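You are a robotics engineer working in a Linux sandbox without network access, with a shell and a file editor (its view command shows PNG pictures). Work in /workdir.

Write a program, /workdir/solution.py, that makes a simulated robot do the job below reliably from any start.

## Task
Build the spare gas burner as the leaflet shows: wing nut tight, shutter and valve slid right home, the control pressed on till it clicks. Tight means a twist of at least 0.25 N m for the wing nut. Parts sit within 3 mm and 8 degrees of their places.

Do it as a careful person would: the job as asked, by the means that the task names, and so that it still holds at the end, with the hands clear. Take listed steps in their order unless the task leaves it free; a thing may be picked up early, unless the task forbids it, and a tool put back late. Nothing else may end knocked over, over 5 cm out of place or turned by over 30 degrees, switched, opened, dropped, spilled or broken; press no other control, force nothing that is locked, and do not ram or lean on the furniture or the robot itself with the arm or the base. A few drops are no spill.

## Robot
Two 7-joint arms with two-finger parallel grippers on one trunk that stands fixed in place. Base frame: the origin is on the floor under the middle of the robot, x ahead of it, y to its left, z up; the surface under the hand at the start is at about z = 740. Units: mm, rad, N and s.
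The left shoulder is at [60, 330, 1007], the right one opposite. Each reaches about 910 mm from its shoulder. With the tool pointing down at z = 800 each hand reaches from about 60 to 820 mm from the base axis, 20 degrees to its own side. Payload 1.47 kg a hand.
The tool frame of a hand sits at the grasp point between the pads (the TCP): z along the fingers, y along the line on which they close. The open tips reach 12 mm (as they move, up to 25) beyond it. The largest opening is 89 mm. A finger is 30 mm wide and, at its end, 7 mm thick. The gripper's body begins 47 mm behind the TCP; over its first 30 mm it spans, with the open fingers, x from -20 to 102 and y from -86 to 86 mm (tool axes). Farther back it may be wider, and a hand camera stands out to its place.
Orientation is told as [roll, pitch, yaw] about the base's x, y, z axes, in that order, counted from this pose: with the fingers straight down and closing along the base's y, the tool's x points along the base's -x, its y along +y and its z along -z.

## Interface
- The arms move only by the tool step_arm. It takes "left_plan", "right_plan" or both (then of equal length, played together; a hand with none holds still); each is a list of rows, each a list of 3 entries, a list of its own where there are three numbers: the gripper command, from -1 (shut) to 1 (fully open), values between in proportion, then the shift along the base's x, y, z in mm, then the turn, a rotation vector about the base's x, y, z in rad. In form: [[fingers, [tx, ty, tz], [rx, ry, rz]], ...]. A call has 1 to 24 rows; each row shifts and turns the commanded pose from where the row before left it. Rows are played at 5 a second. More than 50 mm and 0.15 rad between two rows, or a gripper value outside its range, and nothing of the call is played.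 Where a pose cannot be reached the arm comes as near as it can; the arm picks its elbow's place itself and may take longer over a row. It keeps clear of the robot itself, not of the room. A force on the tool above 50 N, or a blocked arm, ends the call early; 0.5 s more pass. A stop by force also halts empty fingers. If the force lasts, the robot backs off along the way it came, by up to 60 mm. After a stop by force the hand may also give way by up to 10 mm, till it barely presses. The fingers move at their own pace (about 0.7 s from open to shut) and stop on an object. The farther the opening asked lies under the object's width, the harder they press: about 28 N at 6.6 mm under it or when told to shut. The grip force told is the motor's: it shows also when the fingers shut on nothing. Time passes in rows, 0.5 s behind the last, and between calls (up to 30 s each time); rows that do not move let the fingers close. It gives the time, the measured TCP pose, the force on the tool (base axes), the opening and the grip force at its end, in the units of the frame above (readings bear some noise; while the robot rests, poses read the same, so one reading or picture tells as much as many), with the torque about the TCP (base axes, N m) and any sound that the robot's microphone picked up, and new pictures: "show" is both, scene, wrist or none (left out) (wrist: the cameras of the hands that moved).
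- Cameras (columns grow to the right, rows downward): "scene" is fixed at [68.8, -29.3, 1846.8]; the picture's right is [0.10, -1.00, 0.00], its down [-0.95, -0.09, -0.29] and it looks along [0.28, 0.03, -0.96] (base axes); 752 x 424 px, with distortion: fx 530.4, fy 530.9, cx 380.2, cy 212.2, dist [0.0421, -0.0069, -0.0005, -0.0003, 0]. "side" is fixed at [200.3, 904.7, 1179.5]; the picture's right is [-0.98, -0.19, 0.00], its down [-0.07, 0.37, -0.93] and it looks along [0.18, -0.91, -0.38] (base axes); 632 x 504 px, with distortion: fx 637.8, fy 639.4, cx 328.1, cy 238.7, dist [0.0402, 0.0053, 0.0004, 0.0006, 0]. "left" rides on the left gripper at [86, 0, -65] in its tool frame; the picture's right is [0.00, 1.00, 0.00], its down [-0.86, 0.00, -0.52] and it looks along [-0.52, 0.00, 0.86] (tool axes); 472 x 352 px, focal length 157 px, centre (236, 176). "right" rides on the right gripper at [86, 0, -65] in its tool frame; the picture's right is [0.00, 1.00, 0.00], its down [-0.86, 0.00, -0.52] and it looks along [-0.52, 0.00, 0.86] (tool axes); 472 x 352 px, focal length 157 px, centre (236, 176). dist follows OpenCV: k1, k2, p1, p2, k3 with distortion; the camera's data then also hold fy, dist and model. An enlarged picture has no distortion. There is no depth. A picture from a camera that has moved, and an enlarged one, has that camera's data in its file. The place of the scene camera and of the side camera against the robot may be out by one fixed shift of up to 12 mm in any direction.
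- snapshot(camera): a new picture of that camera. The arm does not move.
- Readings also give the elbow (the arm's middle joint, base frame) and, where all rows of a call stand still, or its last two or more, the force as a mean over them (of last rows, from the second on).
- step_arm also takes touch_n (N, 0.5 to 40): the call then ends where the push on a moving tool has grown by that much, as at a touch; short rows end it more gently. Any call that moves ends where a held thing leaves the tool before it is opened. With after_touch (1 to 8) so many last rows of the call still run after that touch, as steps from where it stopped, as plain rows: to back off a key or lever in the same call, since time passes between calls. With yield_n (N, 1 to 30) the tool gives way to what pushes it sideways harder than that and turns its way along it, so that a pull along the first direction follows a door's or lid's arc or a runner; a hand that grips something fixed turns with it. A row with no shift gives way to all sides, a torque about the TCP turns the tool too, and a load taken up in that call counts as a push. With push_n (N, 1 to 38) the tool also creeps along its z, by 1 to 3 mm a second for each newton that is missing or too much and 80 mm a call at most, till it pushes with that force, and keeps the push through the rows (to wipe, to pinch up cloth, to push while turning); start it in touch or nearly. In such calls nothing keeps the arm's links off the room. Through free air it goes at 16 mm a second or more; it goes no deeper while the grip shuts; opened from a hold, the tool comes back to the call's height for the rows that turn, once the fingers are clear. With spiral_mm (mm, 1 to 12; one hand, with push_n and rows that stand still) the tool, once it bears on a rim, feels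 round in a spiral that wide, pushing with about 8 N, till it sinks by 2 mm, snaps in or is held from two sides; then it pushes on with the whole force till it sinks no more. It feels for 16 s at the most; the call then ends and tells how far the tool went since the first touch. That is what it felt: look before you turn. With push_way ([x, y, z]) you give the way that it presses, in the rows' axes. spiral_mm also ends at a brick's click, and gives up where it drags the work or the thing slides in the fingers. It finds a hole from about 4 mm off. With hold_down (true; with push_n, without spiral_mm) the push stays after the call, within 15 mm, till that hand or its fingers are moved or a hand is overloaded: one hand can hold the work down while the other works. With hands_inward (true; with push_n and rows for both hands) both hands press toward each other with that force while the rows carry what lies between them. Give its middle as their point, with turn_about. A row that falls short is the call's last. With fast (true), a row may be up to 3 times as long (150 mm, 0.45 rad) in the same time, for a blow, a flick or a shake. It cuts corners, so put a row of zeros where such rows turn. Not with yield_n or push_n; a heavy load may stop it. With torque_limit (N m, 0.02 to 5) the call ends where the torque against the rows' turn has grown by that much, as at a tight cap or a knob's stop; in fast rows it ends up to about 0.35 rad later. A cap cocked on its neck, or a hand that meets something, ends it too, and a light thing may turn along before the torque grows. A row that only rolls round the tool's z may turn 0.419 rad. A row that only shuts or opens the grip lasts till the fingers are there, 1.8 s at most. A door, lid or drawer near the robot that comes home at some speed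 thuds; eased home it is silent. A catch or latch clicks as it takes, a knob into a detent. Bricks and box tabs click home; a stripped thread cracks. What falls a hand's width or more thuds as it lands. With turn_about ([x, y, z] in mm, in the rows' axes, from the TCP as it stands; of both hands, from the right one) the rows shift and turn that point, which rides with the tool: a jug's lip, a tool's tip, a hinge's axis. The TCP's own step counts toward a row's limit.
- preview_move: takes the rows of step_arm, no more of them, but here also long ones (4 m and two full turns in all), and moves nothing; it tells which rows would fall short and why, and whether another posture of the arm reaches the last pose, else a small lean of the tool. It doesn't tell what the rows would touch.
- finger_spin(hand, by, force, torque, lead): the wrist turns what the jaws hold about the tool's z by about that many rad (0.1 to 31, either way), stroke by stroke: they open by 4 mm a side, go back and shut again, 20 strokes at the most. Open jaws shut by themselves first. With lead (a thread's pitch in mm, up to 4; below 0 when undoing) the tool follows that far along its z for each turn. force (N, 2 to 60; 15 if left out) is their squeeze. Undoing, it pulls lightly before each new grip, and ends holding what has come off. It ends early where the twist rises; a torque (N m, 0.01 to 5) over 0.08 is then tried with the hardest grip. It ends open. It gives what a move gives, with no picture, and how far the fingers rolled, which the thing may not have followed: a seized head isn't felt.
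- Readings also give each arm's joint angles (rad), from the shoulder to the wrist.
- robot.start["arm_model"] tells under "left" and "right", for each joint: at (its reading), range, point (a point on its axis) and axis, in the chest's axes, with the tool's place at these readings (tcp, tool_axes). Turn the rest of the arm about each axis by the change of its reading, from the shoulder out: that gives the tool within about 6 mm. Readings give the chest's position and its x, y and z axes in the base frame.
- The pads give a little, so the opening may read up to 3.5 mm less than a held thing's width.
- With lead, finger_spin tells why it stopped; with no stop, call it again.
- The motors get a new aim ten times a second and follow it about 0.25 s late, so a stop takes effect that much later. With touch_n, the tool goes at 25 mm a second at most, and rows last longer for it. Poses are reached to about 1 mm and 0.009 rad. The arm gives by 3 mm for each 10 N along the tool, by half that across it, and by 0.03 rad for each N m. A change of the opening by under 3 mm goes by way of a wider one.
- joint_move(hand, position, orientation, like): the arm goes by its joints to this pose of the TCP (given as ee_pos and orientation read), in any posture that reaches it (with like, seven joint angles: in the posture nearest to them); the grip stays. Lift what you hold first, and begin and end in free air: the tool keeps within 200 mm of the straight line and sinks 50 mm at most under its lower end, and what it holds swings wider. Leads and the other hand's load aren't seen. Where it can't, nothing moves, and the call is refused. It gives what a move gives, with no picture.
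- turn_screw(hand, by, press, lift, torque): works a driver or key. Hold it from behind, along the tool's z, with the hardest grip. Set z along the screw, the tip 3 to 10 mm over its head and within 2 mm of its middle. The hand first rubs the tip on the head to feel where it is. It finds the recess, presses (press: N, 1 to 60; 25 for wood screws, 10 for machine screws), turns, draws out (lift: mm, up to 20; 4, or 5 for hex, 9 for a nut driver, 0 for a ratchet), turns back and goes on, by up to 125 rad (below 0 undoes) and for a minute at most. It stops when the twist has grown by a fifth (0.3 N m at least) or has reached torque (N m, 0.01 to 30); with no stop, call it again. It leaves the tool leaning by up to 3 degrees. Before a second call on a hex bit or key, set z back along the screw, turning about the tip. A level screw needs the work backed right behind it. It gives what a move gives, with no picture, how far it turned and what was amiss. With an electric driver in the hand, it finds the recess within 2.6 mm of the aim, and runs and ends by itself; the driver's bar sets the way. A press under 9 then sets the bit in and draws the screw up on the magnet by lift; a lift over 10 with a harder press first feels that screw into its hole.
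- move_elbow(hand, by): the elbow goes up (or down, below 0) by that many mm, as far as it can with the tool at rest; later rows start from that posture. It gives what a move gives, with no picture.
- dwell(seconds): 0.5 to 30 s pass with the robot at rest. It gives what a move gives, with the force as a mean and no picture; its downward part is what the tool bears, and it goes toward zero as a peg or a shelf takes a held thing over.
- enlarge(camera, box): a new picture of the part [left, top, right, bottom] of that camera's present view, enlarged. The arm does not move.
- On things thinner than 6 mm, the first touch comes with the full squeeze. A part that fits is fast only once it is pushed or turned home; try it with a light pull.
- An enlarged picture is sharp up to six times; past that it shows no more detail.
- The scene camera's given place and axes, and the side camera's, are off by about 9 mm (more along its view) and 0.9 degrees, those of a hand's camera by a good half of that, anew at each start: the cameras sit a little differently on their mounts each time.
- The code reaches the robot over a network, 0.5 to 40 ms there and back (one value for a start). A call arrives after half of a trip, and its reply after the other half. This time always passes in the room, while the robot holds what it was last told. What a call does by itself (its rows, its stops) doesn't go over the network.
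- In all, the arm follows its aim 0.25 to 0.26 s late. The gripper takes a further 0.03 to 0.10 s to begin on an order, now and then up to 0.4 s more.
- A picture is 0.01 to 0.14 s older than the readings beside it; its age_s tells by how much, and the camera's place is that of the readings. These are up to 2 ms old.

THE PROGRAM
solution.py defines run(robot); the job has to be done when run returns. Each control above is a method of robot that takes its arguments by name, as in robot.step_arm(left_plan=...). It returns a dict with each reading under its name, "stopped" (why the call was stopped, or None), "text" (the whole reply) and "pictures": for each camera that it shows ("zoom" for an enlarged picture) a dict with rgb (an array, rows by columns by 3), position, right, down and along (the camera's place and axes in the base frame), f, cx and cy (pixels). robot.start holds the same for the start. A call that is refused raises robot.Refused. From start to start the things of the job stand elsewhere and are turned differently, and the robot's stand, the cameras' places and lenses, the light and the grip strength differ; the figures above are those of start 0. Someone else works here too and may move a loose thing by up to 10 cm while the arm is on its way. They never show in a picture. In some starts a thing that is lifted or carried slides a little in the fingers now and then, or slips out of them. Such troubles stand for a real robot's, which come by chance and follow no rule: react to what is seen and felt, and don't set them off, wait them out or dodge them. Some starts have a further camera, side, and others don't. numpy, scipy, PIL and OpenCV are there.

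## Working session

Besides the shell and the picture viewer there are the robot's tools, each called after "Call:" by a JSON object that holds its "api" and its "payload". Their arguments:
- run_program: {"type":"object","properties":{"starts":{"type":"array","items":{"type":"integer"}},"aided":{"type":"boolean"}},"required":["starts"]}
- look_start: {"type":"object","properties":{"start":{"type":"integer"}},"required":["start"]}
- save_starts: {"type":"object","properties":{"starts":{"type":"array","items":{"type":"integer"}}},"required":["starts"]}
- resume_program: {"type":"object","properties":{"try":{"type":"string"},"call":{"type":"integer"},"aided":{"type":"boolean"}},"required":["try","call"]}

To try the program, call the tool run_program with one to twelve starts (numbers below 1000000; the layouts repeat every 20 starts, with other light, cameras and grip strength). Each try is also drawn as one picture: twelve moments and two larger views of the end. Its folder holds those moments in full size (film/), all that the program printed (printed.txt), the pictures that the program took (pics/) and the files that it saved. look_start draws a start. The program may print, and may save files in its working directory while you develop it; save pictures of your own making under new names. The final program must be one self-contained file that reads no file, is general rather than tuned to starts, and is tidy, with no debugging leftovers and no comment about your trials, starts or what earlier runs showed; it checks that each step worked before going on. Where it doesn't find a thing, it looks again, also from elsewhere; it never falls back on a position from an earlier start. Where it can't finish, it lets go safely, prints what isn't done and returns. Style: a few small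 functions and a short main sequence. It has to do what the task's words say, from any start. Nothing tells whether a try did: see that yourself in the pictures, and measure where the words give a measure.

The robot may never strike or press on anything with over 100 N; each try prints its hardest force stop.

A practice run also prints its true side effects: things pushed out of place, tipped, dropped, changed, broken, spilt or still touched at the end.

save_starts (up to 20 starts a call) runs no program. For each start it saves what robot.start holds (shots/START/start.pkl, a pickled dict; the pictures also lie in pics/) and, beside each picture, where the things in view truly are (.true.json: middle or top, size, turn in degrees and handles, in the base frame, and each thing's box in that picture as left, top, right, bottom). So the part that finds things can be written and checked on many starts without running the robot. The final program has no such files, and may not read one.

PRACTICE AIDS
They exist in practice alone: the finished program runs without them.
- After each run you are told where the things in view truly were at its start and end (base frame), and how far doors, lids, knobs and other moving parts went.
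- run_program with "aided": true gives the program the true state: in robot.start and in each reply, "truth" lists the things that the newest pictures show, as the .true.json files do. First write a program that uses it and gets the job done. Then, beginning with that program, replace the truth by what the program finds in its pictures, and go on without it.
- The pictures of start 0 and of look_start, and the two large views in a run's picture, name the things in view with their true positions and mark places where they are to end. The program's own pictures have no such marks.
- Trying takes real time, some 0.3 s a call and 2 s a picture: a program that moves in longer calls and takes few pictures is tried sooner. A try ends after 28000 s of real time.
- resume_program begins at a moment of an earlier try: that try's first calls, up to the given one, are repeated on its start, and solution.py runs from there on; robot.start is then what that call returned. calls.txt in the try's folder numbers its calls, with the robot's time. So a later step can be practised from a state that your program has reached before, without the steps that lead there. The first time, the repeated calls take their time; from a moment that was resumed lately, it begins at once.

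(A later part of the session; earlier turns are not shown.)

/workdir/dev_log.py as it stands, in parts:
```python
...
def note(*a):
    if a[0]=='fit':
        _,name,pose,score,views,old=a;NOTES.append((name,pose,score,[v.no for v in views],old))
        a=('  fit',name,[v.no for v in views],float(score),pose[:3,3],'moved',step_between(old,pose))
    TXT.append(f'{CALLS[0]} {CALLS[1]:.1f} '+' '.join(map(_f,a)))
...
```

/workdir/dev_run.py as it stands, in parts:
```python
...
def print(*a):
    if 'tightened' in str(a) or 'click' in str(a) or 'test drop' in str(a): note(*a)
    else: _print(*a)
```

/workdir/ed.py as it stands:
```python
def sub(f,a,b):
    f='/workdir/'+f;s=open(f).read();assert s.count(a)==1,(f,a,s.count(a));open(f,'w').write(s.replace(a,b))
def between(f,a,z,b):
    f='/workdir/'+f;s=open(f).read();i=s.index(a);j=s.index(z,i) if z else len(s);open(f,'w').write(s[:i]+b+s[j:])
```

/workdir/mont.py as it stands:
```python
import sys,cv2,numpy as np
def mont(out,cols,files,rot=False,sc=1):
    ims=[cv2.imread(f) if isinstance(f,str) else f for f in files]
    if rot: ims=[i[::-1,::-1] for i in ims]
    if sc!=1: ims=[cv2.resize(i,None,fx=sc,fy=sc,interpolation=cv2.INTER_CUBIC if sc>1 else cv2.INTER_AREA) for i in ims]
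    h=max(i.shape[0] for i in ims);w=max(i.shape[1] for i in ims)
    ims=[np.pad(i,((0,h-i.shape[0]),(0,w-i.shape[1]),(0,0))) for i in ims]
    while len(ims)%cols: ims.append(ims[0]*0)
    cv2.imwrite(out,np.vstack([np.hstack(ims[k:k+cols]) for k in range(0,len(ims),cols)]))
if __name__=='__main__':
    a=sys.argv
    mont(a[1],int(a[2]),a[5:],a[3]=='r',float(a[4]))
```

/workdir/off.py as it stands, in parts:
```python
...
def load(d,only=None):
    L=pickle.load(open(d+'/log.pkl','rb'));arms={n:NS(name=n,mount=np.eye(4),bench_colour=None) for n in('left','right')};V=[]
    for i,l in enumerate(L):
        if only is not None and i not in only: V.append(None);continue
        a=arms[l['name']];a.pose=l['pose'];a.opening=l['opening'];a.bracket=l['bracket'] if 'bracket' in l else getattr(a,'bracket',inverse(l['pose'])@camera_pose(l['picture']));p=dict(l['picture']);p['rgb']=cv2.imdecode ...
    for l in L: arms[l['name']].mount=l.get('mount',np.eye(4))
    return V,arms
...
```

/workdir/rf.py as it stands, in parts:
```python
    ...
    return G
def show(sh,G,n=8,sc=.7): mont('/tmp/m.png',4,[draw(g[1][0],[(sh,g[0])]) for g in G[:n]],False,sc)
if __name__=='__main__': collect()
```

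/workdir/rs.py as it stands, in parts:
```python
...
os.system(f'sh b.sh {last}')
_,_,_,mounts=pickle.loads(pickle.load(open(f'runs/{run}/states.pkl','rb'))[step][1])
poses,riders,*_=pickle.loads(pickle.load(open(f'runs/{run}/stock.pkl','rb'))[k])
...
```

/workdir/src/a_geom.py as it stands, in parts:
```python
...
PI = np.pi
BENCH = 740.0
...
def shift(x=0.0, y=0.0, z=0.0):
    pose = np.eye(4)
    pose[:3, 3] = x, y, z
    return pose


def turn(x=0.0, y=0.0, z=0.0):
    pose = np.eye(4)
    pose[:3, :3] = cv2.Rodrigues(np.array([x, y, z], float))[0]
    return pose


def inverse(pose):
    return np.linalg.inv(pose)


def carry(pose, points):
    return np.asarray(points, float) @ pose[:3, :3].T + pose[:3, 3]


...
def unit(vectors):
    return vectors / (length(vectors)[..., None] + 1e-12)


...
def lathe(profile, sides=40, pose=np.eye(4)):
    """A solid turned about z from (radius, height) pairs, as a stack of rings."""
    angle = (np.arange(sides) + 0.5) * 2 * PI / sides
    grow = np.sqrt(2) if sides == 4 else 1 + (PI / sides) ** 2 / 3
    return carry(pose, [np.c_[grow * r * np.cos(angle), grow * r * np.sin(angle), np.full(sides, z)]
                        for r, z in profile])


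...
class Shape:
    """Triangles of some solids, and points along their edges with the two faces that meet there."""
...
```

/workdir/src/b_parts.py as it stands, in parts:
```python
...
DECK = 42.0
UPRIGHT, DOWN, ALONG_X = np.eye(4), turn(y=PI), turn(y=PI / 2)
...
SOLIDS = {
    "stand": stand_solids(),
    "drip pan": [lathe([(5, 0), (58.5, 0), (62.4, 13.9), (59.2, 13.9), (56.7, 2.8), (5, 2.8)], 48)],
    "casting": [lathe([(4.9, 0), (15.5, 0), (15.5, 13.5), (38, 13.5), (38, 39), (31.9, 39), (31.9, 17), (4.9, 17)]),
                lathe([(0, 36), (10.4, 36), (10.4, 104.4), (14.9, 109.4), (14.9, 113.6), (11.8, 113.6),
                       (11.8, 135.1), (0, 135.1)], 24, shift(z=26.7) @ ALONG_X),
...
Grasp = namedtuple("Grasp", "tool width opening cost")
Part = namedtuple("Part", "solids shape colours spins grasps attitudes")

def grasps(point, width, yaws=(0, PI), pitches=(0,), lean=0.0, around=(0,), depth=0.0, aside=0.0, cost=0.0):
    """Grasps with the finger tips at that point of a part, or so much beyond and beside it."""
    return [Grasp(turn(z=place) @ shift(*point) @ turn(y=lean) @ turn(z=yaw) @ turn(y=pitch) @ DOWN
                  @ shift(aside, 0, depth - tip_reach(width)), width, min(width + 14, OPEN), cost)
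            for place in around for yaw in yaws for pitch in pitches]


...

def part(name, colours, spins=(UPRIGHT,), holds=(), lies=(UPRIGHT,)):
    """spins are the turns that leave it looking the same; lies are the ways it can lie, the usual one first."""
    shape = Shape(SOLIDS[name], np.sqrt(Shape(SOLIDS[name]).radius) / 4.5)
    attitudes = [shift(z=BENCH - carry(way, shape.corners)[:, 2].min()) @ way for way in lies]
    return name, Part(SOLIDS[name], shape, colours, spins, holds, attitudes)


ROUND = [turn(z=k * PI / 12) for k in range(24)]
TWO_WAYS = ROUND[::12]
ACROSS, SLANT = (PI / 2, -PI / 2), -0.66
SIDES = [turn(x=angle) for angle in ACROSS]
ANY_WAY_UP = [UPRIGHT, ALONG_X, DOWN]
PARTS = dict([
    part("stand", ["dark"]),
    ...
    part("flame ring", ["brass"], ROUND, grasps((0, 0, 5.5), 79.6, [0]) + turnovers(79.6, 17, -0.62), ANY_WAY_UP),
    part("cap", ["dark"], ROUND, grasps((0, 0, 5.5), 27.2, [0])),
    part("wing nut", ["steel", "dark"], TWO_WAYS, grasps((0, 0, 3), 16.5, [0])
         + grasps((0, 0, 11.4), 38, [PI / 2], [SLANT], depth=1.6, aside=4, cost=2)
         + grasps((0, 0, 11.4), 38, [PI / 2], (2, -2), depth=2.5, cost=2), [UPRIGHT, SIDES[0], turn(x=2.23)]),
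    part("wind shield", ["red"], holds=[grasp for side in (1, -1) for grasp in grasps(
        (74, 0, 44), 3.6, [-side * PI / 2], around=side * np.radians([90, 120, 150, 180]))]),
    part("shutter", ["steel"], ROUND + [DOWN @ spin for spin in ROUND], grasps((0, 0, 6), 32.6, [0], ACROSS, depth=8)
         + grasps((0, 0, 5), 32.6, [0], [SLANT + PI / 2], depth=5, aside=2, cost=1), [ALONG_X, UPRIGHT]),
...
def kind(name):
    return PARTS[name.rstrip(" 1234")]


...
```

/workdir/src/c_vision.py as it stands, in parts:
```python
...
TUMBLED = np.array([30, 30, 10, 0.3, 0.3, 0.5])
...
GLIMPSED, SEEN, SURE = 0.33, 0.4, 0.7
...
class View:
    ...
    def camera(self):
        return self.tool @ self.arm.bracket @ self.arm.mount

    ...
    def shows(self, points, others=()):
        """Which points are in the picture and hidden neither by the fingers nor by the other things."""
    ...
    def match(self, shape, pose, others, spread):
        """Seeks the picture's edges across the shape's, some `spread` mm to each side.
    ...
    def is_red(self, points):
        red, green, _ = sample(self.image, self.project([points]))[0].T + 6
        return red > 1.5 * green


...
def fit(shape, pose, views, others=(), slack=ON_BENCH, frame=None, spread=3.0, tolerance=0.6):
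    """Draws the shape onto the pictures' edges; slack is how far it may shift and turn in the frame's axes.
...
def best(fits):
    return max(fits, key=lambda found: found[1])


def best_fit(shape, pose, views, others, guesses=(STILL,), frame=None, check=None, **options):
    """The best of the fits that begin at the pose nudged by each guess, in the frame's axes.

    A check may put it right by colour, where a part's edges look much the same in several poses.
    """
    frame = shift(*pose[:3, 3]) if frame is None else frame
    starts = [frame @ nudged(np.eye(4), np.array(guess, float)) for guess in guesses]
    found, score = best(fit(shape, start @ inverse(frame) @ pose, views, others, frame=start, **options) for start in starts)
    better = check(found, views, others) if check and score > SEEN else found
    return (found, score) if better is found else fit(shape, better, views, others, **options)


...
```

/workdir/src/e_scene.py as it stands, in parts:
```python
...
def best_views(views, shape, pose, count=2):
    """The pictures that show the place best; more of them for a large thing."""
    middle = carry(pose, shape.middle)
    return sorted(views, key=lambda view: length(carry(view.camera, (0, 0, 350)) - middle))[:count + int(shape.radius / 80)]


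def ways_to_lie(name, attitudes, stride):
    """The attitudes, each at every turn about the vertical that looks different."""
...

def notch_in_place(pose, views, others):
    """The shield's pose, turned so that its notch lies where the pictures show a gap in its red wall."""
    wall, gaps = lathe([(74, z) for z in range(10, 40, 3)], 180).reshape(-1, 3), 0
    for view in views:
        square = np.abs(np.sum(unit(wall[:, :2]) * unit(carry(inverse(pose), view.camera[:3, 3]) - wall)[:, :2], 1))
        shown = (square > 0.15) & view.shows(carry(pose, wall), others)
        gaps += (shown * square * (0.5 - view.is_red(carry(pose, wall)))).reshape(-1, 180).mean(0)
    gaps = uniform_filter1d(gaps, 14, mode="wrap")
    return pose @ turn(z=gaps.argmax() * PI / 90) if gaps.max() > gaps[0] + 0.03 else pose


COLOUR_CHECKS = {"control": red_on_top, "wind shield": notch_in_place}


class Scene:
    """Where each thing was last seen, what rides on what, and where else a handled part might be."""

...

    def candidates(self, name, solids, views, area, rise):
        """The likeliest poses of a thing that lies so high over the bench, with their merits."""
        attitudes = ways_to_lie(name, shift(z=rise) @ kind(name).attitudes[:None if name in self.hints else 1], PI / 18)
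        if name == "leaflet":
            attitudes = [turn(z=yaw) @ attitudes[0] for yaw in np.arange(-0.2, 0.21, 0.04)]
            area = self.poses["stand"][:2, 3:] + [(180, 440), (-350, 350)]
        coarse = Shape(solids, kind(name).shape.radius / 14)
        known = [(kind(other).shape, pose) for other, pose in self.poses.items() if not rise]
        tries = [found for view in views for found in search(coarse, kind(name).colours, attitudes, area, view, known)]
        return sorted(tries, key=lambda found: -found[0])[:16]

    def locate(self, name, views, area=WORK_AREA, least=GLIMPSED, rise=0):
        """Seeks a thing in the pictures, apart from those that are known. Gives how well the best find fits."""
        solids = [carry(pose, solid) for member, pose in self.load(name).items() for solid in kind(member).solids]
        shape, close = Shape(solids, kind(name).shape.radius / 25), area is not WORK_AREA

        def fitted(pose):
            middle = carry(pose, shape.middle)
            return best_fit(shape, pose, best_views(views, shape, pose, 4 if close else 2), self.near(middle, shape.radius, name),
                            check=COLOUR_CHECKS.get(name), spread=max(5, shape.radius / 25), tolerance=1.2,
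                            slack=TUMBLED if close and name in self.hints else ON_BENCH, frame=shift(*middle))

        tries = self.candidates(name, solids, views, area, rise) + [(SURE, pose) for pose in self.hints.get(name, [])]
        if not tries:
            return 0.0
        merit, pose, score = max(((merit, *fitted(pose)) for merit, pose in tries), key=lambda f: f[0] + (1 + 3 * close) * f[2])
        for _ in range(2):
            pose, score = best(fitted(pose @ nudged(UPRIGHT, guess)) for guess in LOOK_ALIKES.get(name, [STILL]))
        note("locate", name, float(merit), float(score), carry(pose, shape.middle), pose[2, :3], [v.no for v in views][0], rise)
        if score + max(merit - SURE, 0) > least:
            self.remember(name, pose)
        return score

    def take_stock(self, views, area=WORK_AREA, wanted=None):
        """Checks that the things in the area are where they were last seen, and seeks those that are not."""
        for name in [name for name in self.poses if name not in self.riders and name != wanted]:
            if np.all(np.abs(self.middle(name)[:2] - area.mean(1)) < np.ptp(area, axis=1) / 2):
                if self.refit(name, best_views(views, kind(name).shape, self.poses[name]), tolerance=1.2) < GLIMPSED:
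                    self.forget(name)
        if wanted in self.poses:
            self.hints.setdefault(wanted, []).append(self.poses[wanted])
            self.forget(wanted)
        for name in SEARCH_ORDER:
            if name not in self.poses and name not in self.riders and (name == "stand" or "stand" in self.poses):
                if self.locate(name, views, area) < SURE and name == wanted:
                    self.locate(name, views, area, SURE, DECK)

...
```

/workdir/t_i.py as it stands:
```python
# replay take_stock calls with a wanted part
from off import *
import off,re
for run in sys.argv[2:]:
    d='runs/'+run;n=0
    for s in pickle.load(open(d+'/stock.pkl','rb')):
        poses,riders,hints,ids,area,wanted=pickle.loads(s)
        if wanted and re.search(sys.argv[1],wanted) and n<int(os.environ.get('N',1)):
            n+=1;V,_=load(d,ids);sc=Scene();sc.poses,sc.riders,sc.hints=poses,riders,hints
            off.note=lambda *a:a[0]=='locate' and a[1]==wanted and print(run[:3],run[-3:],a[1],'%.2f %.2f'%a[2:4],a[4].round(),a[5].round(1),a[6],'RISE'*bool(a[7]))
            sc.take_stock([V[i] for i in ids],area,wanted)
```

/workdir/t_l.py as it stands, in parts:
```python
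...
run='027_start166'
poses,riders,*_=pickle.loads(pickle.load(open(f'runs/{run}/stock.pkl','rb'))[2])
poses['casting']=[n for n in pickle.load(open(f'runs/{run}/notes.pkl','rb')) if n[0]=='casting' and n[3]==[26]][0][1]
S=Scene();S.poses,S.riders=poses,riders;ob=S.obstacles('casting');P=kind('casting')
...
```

```bash
cd /workdir; grep -E "TESTDROP|DROP at" runs/031*/notes.txt | sed 's/runs.031_start//; s/.notes.txt//' | cut -c1-140; cat > t_m.py <<'P'
from off import *
ims=[]
for a in sys.argv[2:]:
    run,name,k=(a.split(':')+['0'])[:3];d=f'runs/{sys.argv[1]}_start{run}'
    S=[s for s in map(pickle.loads,pickle.load(open(d+'/stock.pkl','rb'))) if s[-1] and name in s[-1]][int(k)]
    V,_=load(d,S[3]);print(a,S[3])
    for i in S[3][1:3]: im=V[i].rgb[:,:,::-1].copy();cv2.putText(im,f'{a} {i}',(5,20),0,.7,(255,0,0),2);ims.append(im)
mont('/tmp/m.png',4,ims,False,.75)
P
python t_m.py 031 40:shield:-1 41:ring 43:cap 47:shield 49:cap 52:shield 57:shield 40:shield
```

```text
40:179 275.9 TESTDROP flame ring [500.2 63.4 898.4] [([547.0, -36.0, 749.0], -129.0, 0)]
40:260 395.8 TESTDROP cap [507.1 -80.5 875.6] [([508.0, -133.0, 747.0], 13.0, 0)]
40:302 458.1 DROP at [501.9, 7.0, 897.9] 0.20  [('burner cap', [533.0, -92.0, 747.0], 0)]
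40:406 574.9 DROP at [511.2, 35.6, 910.6] 0.00  [('burner cap', [515.0, 24.0, 824.0], 11)]
40:659 913.0 TESTDROP wind shield [442.2 188.7 953.4] [([532.0, 407.0, 770.0], 108.0, 180)]
40:832 1148.3 DROP at [600.8, 431.4, 834.6] 0.20  [('wind shield', [529.0, 392.0, 770.0], 180)]
40:891 1243.1 DROP at [489.9, 313.6, 842.1] 0.00  [('wind shield', [507.0, 349.0, 770.0], 180)]
41:161 249.5 TESTDROP flame ring [617.8 18.8 899.9] [([595.0, -64.0, 808.0], -4.0, 42)]
43:182 279.5 TESTDROP flame ring [566.9 -58.3 897.6] [([399.0, -79.0, 750.0], 51.0, 3)]
43:335 492.3 TESTDROP cap [566.6 -63.2 906.7] [([449.0, -107.0, 747.0], -8.0, 180)]
45:170 266.9 TESTDROP flame ring [469.6 55.2 897.1] [([610.0, -101.0, 749.0], -66.0, 0)]
45:239 376.2 TESTDROP cap [473.2 -144.1 874.8] [([487.0, -207.0, 760.0], -170.0, 20)]
45:511 738.0 TESTDROP wind shield [457.2 229.2 954.9] [([494.0, 236.0, 770.0], -86.0, 0)]
47:213 298.8 DROP at [612.7, -245.0, 860.5] 0.20  [('flame ring', [629.0, -304.0, 749.0], 0)]
47:291 405.3 TESTDROP cap [544.4 -62.1 907.8] [([495.0, -175.0, 747.0], 122.0, 0)]
47:520 694.0 TESTDROP wind shield [546.8 64.5 955.4] [([576.0, 146.0, 815.0], 18.0, 90)]
49:173 270.7 TESTDROP flame ring [500.5 1.9 896.9] [([501.0, -43.0, 812.0], -57.0, 32)]
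49:244 390.4 TESTDROP cap [507.1 0.5 906.7] [([562.0, -89.0, 770.0], 116.0, 39)]
52:179 260.7 TESTDROP flame ring [501.5 -30.2 896.8] [([334.0, -214.0, 749.0], -61.0, 0)]
52:322 457.6 TESTDROP cap [511.7 -86.9 905.8] [([518.0, -187.0, 796.0], -112.0, 0)]
52:536 735.8 TESTDROP wind shield [478.2 112.8 953.2] [([466.0, 83.0, 814.0], 172.0, 45)]
54:180 270.3 TESTDROP flame ring [496.8 6.2 897.6] [([397.0, -47.0, 748.0], -43.0, 180)]
54:380 535.4 TESTDROP cap [487.6 -78.8 873.9] [([481.0, -158.0, 747.0], 144.0, 0)]
54:593 812.8 TESTDROP wind shield [492.9 237.1 954.4] [([490.0, 239.0, 792.0], -152.0, 18)]
57:215 325.9 TESTDROP flame ring [558.3 7.6 898.5] [([668.0, -77.0, 748.0], -10.0, 180)]
57:397 576.3 TESTDROP cap [556.8 -135.5 874.4] [([574.0, -171.0, 747.0], 71.0, 0)]
57:598 852.9 TESTDROP wind shield [525.8 135.3 954.3] [([551.0, 173.0, 812.0], -66.0, 42)]
58:208 347.3 TESTDROP flame ring [558.5 62.1 896.8] [([637.0, -83.0, 748.0], 168.0, 180)]
58:252 431.4 DROP at [475.6, -253.2, 835.3] 0.10  [('flame ring', [455.0, -200.0, 748.0], 180)]
58:349 546.1 DROP at [477.7, -43.6, 878.0] 0.00  [('flame ring', [476.0, -114.0, 748.0], 180)]
58:547 820.5 TESTDROP cap [558.7 5.5 884.4] [([575.0, -109.0, 747.0], 107.0, 0)]
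58:760 1095.8 DROP at [561.7, 317.4, 899.2] 0.00  [('wind shield', [645.0, 368.0, 770.0], 0)]
40:shield:-1 [217, 218, 219, 220]
41:ring [29, 30, 31, 32]
43:cap [52, 53, 54, 55]
47:shield [80, 81, 82, 83]
49:cap [42, 43, 44, 45]
52:shield [82, 83, 84, 85]
57:shield [93, 94, 95, 96]
40:shield [92, 93, 94, 95]
```

View /tmp/m.png

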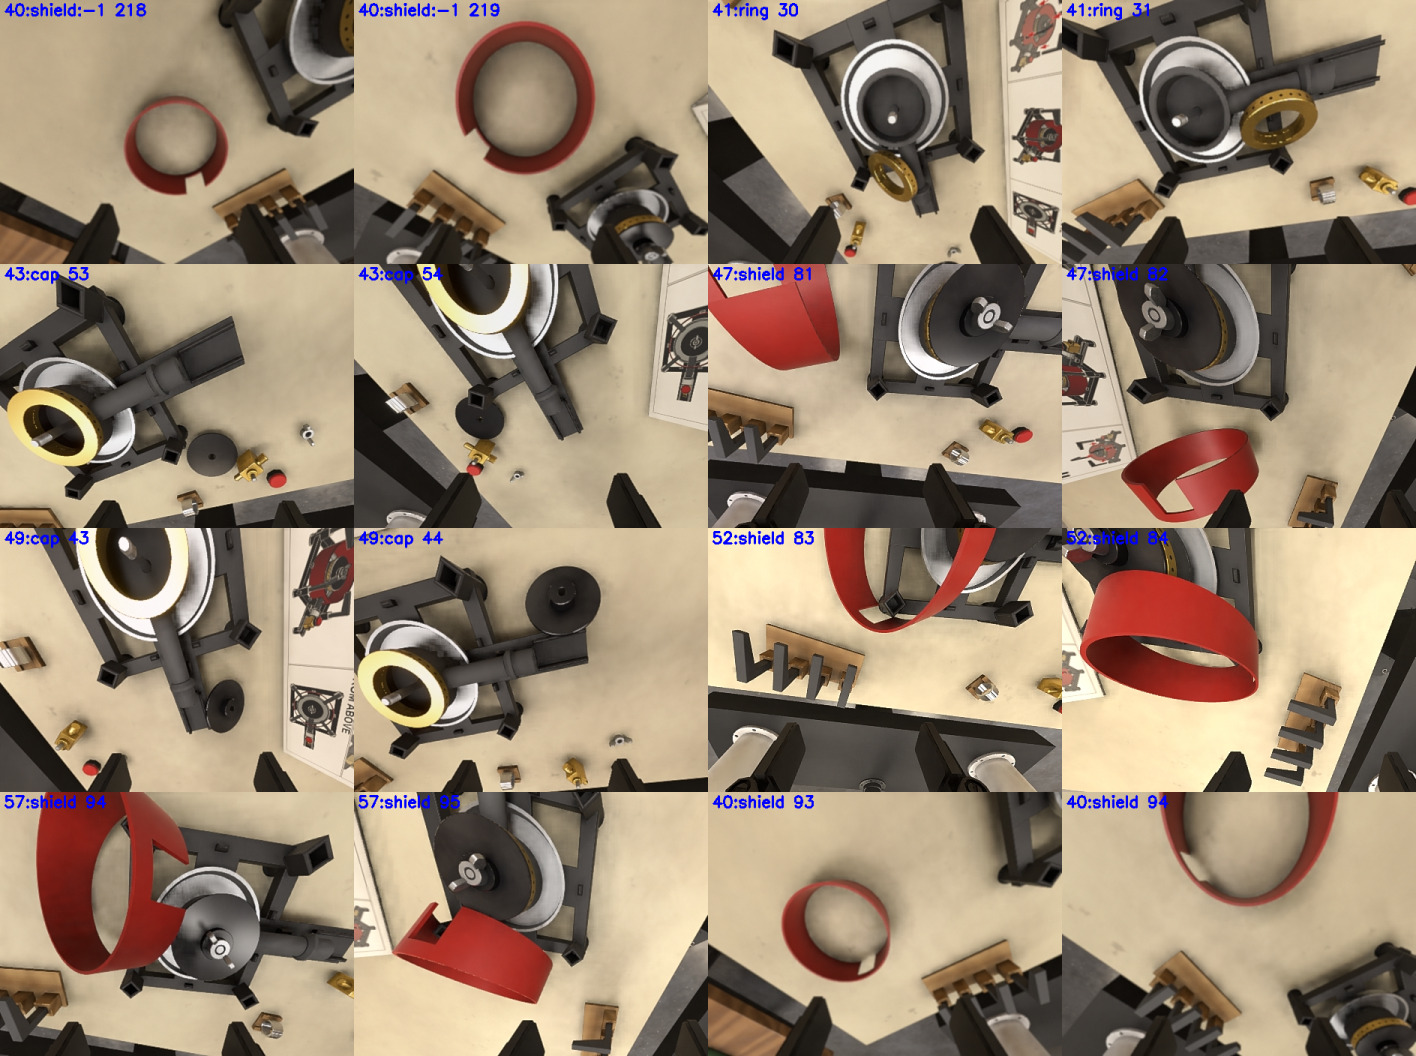

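```bash
cd /workdir; python - <<'P'
from ed import *
sub('src/b_parts.py','"solids shape colours spins grasps attitudes"','"solids shape colours spins grasps attitudes perches"')
between('src/b_parts.py','def part(name','ROUND = ','''def part(name, colours, spins=(UPRIGHT,), holds=(), lies=(UPRIGHT,)):
    """spins are the turns that leave it looking the same; lies are the ways it can lie, the usual one first.

    Its attitudes are these ways on the bench; its perches are how it may fall on the stand or against it.
    """
    shape = Shape(SOLIDS[name], np.sqrt(Shape(SOLIDS[name]).radius) / 4.5)
    attitudes, leaning = ([shift(z=BENCH - carry(way, shape.corners)[:, 2].min()) @ way for way in ways]
                          for ways in (lies, [turn(y=0.75), turn(y=PI - 0.75)]))
    perches = [shift(z=DECK) @ way for way in attitudes + leaning] + leaning
    return name, Part(SOLIDS[name], shape, colours, spins, holds, attitudes, perches)


''')
sub('src/b_parts.py','''grasps((0, 0, 5.5), 27.2, [0])),''','''grasps((0, 0, 5.5), 27.2, [0])
         + grasps((0, 0, 5), 27.2, [0], [SLANT], aside=-14, cost=2)
         + grasps((0, 0, 1.5), 82.6, [0], [SLANT - PI / 2], depth=6, aside=7, cost=2), [UPRIGHT, turn(y=1.35), DOWN]),''')
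between('src/b_parts.py','    part("wind shield"','    part("shutter",','''    part("wind shield", ["red"], lies=[UPRIGHT, turn(y=-PI / 2), DOWN], holds=[
        grasp for side in (1, -1) for grasp in grasps(
            (74, 0, 44), 3.6, [-side * PI / 2], around=side * np.radians([90, 120, 150, 180]))]
         + grasps((74, 0, 42), 3.6, ACROSS, [PI / 4], around=np.arange(1, 8) * PI / 4, cost=2)
         + grasps((74, 0, 18), 3.6, ACROSS, [-0.75 * PI], around=np.arange(1, 8) * PI / 4, cost=2)),
''')
between('src/e_scene.py','def notch_in_place','COLOUR_CHECKS','''def notch_in_place(pose, views, others):
    """The shield's pose, turned round or over so that its notch lies where the pictures show a gap in its red wall."""
    wall, gaps = lathe([(74, z) for z in range(3, 58, 3)], 180).reshape(-1, 3), 0
    for view in views:
        square = np.abs(np.sum(unit(wall[:, :2]) * unit(carry(inverse(pose), view.camera[:3, 3]) - wall)[:, :2], 1))
        shown = (square > 0.15) & view.shows(carry(pose, wall), others)
        gaps += (shown * square * (0.5 - view.is_red(carry(pose, wall)))).reshape(-1, 180)
    low, middle, high = (uniform_filter1d(band.mean(0), 14, mode="wrap") for band in np.split(gaps, [5, 14]))
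    notch = middle.argmax() if middle.max() > middle[0] + 0.03 else 0
    note("notch", notch, low[notch], middle[notch], high[notch])
    if notch:
        pose = pose @ turn(z=notch * PI / 90)
    return pose @ shift(z=60.2) @ turn(x=PI) if high[notch] > low[notch] + 0.1 else pose


''')
between('src/e_scene.py','    def candidates(','        if name == "leaflet"','''    def candidates(self, name, solids, views, area, perched):
        """The likeliest poses of a thing on the bench, or on what stands there, with their merits."""
        ways = kind(name).perches if perched else kind(name).attitudes[:None if name in self.hints else 1]
        attitudes = ways_to_lie(name, ways, PI / 18)
''')
s=open('src/e_scene.py').read().replace('if not rise]','if not perched]').replace('rise=0):','perched=False):').replace('area, rise)','area, perched)').replace('[0], rise)','[0], perched)').replace('SURE, DECK)','SURE, perched=True)').replace('< SURE and name == wanted:','< SURE and name == wanted and name in self.hints:')
open('src/e_scene.py','w').write(s)
P
grep -n "rise\|DECK" src/*; python t_f.py | grep -A3 -E "^cap|shield" | sed 's/-99/./g'
(N=1 python t_i.py shield 031_start40 031_start47 031_start52 031_start57 031_start54 > o1.txt) & (N=1 python t_i.py cap 031_start43 031_start49 031_start45;N=1 python t_i.py ring 031_start41 031_start49) >o2.txt; wait; cat o1.txt o2.txt
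```

```text
src/b_parts.py:6:DECK = 42.0
src/b_parts.py:110:    perches = [shift(z=DECK) @ way for way in attitudes + leaning] + leaning
src/g_job.py:16:    """How far these points must rise to be well above the floor and above the things near them."""
cap
   [0. 0. 1.] [5.5, 4.4, .]
   [-0.98  0.    0.22] [., 22.9, -9.7]
   [-0.  0. -1.] [., ., 1.9]
--
wind shield
   [0. 0. 1.] [44.0, 44.0, 44.0, 44.0, 44.0, 44.0, 44.0, 44.0, 31.4, 31.4, 31.4, 31.4, 31.4, 31.4, 31.4, 31.4, 31.4, 31.4, 31.4, 31.4, 31.4, 31.4, ., ., ., ., ., ., ., ., ., ., ., ., ., .]
   [1. 0. 0.] [., ., ., ., ., ., ., ., ., ., ., 52.4, ., ., ., ., ., ., 52.4, ., ., ., ., ., 52.4, ., ., ., ., ., ., ., ., 52.4, ., .]
   [-0.  0. -1.] [., ., ., ., ., ., ., ., ., ., ., ., ., ., ., ., ., ., ., ., ., ., 31.6, 31.6, 31.6, 31.6, 31.6, 31.6, 31.6, 31.6, 31.6, 31.6, 31.6, 31.6, 31.6, 31.6]
031 t40 wind shield 0.94 0.65 [516. 452. 771.] [-0.  0.  1.] 92 
031 t40 wind shield 0.60 0.65 [516. 452. 771.] [-0.  0.  1.] 92 RISE
031 t47 wind shield 0.70 0.88 [556. 140. 815.] [ 1.   0.1 -0. ] 80 
031 t52 wind shield 0.43 0.36 [325. 175. 802.] [1.  0.  0.1] 82 
031 t52 wind shield 0.72 0.83 [467.  84. 814.] [-0.4  0.6  0.7] 82 RISE
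031 t57 wind shield 0.70 0.23 [527.  63. 921.] [-0.2 -0.1  1. ] 93 
031 t57 wind shield 0.73 0.87 [552. 173. 812.] [ 0.6 -0.3  0.7] 93 RISE
031 t54 wind shield 0.63 0.77 [490. 239. 792.] [0.1 0.3 0.9] 92 
031 t43 cap 0.77 0.83 [ 448. -107.  746.] [-0.  0. -1.] 52 
031 t49 cap 0.70 0.55 [498.  84. 836.] [0.1 0.1 1. ] 42 
031 t49 cap 0.83 0.82 [556. -89. 762.] [-0.6 -0.1 -0.8] 42 RISE
031 t45 cap 0.87 0.87 [ 485. -205.  749.] [ 0.3  0.2 -0.9] 41 
031 t41 flame ring 0.70 0.39 [621.  23. 817.] [0.1 0.1 1. ] 29 
031 t41 flame ring 0.72 0.79 [595. -63. 808.] [-0.7 -0.   0.7] 29 RISE
031 t49 flame ring 0.70 0.37 [502.  84. 818.] [ 0.1 -0.   1. ] 30 
031 t49 flame ring 0.83 0.90 [501. -43. 812.] [-0.5 -0.   0.8] 30 RISE
```

```bash
cd /workdir; cat > t_n.py <<'P'
from off import *
import off
def edges(pose,V,others,tol=.6):
    return sum(np.sum((c>0)&(abs(m)<tol)) for _,_,m,c in (v.match(kind('cap').shape,pose,others,tol) for v in V))
for run in sys.argv[1:]:
    d='runs/'+run;N=pickle.load(open(d+'/notes.pkl','rb'));out=[]
    S=[pickle.loads(s) for s in pickle.load(open(d+'/stock.pkl','rb'))]
    P0=pickle.loads(pickle.load(open(d+'/states.pkl','rb'))[0][1])[1]
    for name in('wind shield','cap'):
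        cases=[(n[1],n[3]) for n in N if n[0]==name and n[2]>.4][:1]
        if name in P0: cases=[(P0[name],S[0][3])]+cases
        for pose,ids in cases:
            V,_=load(d,ids);V=best_views([V[i] for i in ids],kind(name).shape,pose)
            off.note=lambda *a:out.append('%d %.2f %.2f %.2f'%a[1:])
            if name=='cap': out.append('%d/%d'%(edges(pose,V,[]),edges(pose@shift(z=3)@DOWN,V,[])))
            else: notch_in_place(pose,V,[])
    print(run,' | '.join(out))
for run,name,first,c,rv in (('40','wind shield',92,(516,452,770),(0,0,0)),('40','wind shield',217,(513,351,770),(0,0,0)),('43','cap',52,(448,-107,746),(0,PI,0)),('49','cap',42,(556,-89,762),None),('45','cap',41,(485,-205,749),None)):
    V,_=load('runs/031_start'+run,range(first,first+4));V=V[first:first+4];sh=kind(name).shape
    off.note=lambda *a:print('%d %.2f %.2f %.2f'%a[1:])
    R=[turn(*rv)] if rv else [turn(z=a)@turn(y=PI-.5) for a in np.arange(0,6.2,.5)]
    p,s=best(fit(sh,shift(*c)@r@shift(*-sh.middle),V,slack=TUMBLED,spread=5,tolerance=1.2,frame=shift(*c)) for r in R)
    if name=='cap': print(run,s,[(edges(p@shift(z=3)@DOWN,V,[],t),edges(p,V,[],t)) for t in (.6,1.2)])
    else: p=notch_in_place(p,V,[]);[notch_in_place(p,[v],[]) for v in V];print([fit(sh,q,V,tolerance=1.2)[1] for q in (p,p@shift(z=60.2)@turn(x=PI))])
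P
python t_n.py $(cd runs; ls -d 024_start* 031_start4*)
```

```text
024_start205 0 0.65 0.67 -0.43 | 0 0.25 0.27 -0.33 | 437/370 | 344/239
024_start212 0 0.68 0.69 -0.58 | 0 0.35 0.37 -0.33 | 431/317 | 352/242
024_start213 0 0.14 0.35 -0.30 | 0 0.27 0.28 -0.34 | 335/238 | 331/226
024_start214 0 0.11 0.16 -0.25 | 0 0.34 0.31 -0.38 | 428/345 | 325/228
024_start215 0 -0.01 -0.01 -0.02 | 0 0.32 0.32 -0.39 | 402/294 | 333/225
024_start216 0 0.53 0.54 -0.27 | 0 0.34 0.36 -0.32 | 418/295 | 343/233
024_start217 0 0.31 0.28 -0.33 | 0 0.25 0.26 -0.32 | 360/284 | 329/223
024_start218 0 0.32 0.31 -0.33 | 0 0.24 0.26 -0.33 | 487/344 | 345/237
024_start219 0 0.59 0.59 -0.65 | 0 0.25 0.22 -0.32 | 441/382 | 321/226
024_start221 0 0.29 0.18 -0.26 | 0 0.27 0.28 -0.34 | 352/253 | 341/238
024_start224 0 0.82 0.80 -0.73 | 0 0.25 0.27 -0.33 | 506/375 | 343/232
024_start225 0 0.62 0.63 -0.53 | 0 0.34 0.35 -0.38 | 425/352 | 330/223
031_start40 0 0.12 0.31 -0.27 | 0 0.10 0.32 -0.31 | 442/357 | 331/231
031_start41 0 0.34 0.24 -0.26 | 0 0.36 0.24 -0.25 | 357/246 | 331/244
031_start43 0 0.79 0.75 -0.70 | 0 0.85 0.72 -0.64 | 446/349 | 451/360
031_start45 0 0.63 0.62 -0.45 | 0 0.63 0.65 -0.53 | 349/270 | 339/230
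031_start47 0 0.57 0.54 -0.51 | 0 0.25 0.26 -0.32 | 379/298 | 477/384
031_start49 0 0.26 0.24 -0.39 | 0 0.26 0.25 -0.39 | 454/379 | 338/235
85 0.38 0.38 -0.35
0 0.01 -0.00 -0.02
0 0.20 0.21 -0.14
0 0.07 0.09 -0.09
0 0.10 0.09 -0.10
[0.6460084033613446, 0.5839088397790055]
83 -0.38 0.58 0.63
0 0.13 0.12 -0.09
0 0.31 0.28 -0.12
0 0.20 0.18 -0.15
0 0.00 0.00 0.00
[0.6904074430542188, 0.643324607329843]
43 0.7848232848232848 [(504, 537), (718, 754)]
49 0.8255506607929516 [(744, 614), (1138, 932)]
45 0.8782687105500451 [(885, 741), (1239, 973)]
```

```bash
cd /workdir; python - <<'P'
from ed import *
sub('src/e_scene.py','''COLOUR_CHECKS = {"control": red_on_top, "wind shield": notch_in_place}''','''def boss_in_place(pose, views, others):
    """The cap's pose, turned over if more of its edges show that way: its rim is the same from both sides."""
    def evidence(way_up):
        matches = [view.match(kind("cap").shape, way_up, others, 0.6) for view in views]
        return sum(np.sum((clarity > 0) * (np.abs(miss) < 0.6) - 0.1) for _, _, miss, clarity in matches)

    return max(pose, pose @ shift(z=3) @ DOWN, key=evidence)


CHECKS = {"control": red_on_top, "wind shield": notch_in_place, "cap": boss_in_place}''')
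sub('src/c_vision.py',"A check may put it right by colour, where a part's edges look much the same in several poses.","A check may put it right, where a part's edges look much the same in several poses.")
P
sed -i 's/COLOUR_CHECKS/CHECKS/g' src/*.py; sh n.sh 031_start40 "TESTDROP wind" "DROP at" 150 | grep -E "DROP|SETBACK|locate|plan|TROUBLE|grip|carried" ; N=1 python t_i.py cap 031_start43 031_start49 031_start45 > o1.txt & python sv.py 031_start40 4 .7 92 93 94 95 96 97 98 99 100 101 102 103; wait; cat o1.txt
```

```text
659 TESTDROP wind shield [442.2 188.7 953.4] [([532.0, 407.0, 770.0], 108.0, 180)]
659 TROUBLE test drop
659 SETBACK wind shield test drop
678 locate wind shield 0.56 0.62 [531.8 408.1 771.5] [0.0 -0.0 1.0] 97 0
678 locate wind shield 0.47 0.61 [531.8 408.1 771.5] [0.0 -0.0 1.0] 97 42.00
731 plan wind shield left 0 0.05 0.34 0.00 stand
750 grip 4.90 [0.8 0.1 0.5] [-0.389, 0.065, 0.253, 2.484, -0.037, 0.588, -1.372] -1.40
754 carried 5.40 [0.1 0.4 -2.6] [0.056, 0.361, 0.401, 1.787, -0.157, 1.03, 1.967] 1.86
763 TROUBLE it does not go in
768 carried 5.20 [0.1 0.1 -2.4] [-0.309, 0.003, 0.096, 2.48, 0.319, 0.654, -1.737] -1.66
777 SETBACK wind shield it does not go in
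795 locate wind shield 0.87 0.64 [533.1 407.8 769.7] [-0.0 0.0 1.0] 114 0
795 locate wind shield 0.70 0.64 [533.1 407.8 769.7] [-0.0 0.0 1.0] 114 42.00
795 plan wind shield left 4 0.06 0.40 0.00 stand
813 grip 4.90 [-1.3 -1.0 -0.7] [-0.44, 0.49, 0.283, 1.885, -0.18, 0.792, -1.337] -1.46
818 carried 5.10 [0.3 -0.3 -2.7] [-0.119, -0.134, 0.618, 2.353, 0.098, 0.897, 1.881] 1.96
825 TROUBLE it does not go in
832 DROP at [600.8, 431.4, 834.6] 0.20 [('wind shield', [529.0, 392.0, 770.0], 180)]
031 t43 cap 0.77 0.83 [ 448. -107.  746.] [-0.  0. -1.] 52 
031 t49 cap 0.70 0.74 [499.  84. 824.] [-0.1  0.1 -1. ] 42 
031 t45 cap 0.87 0.82 [ 488. -207.  759.] [-0.3  0.2  0.9] 41 
```

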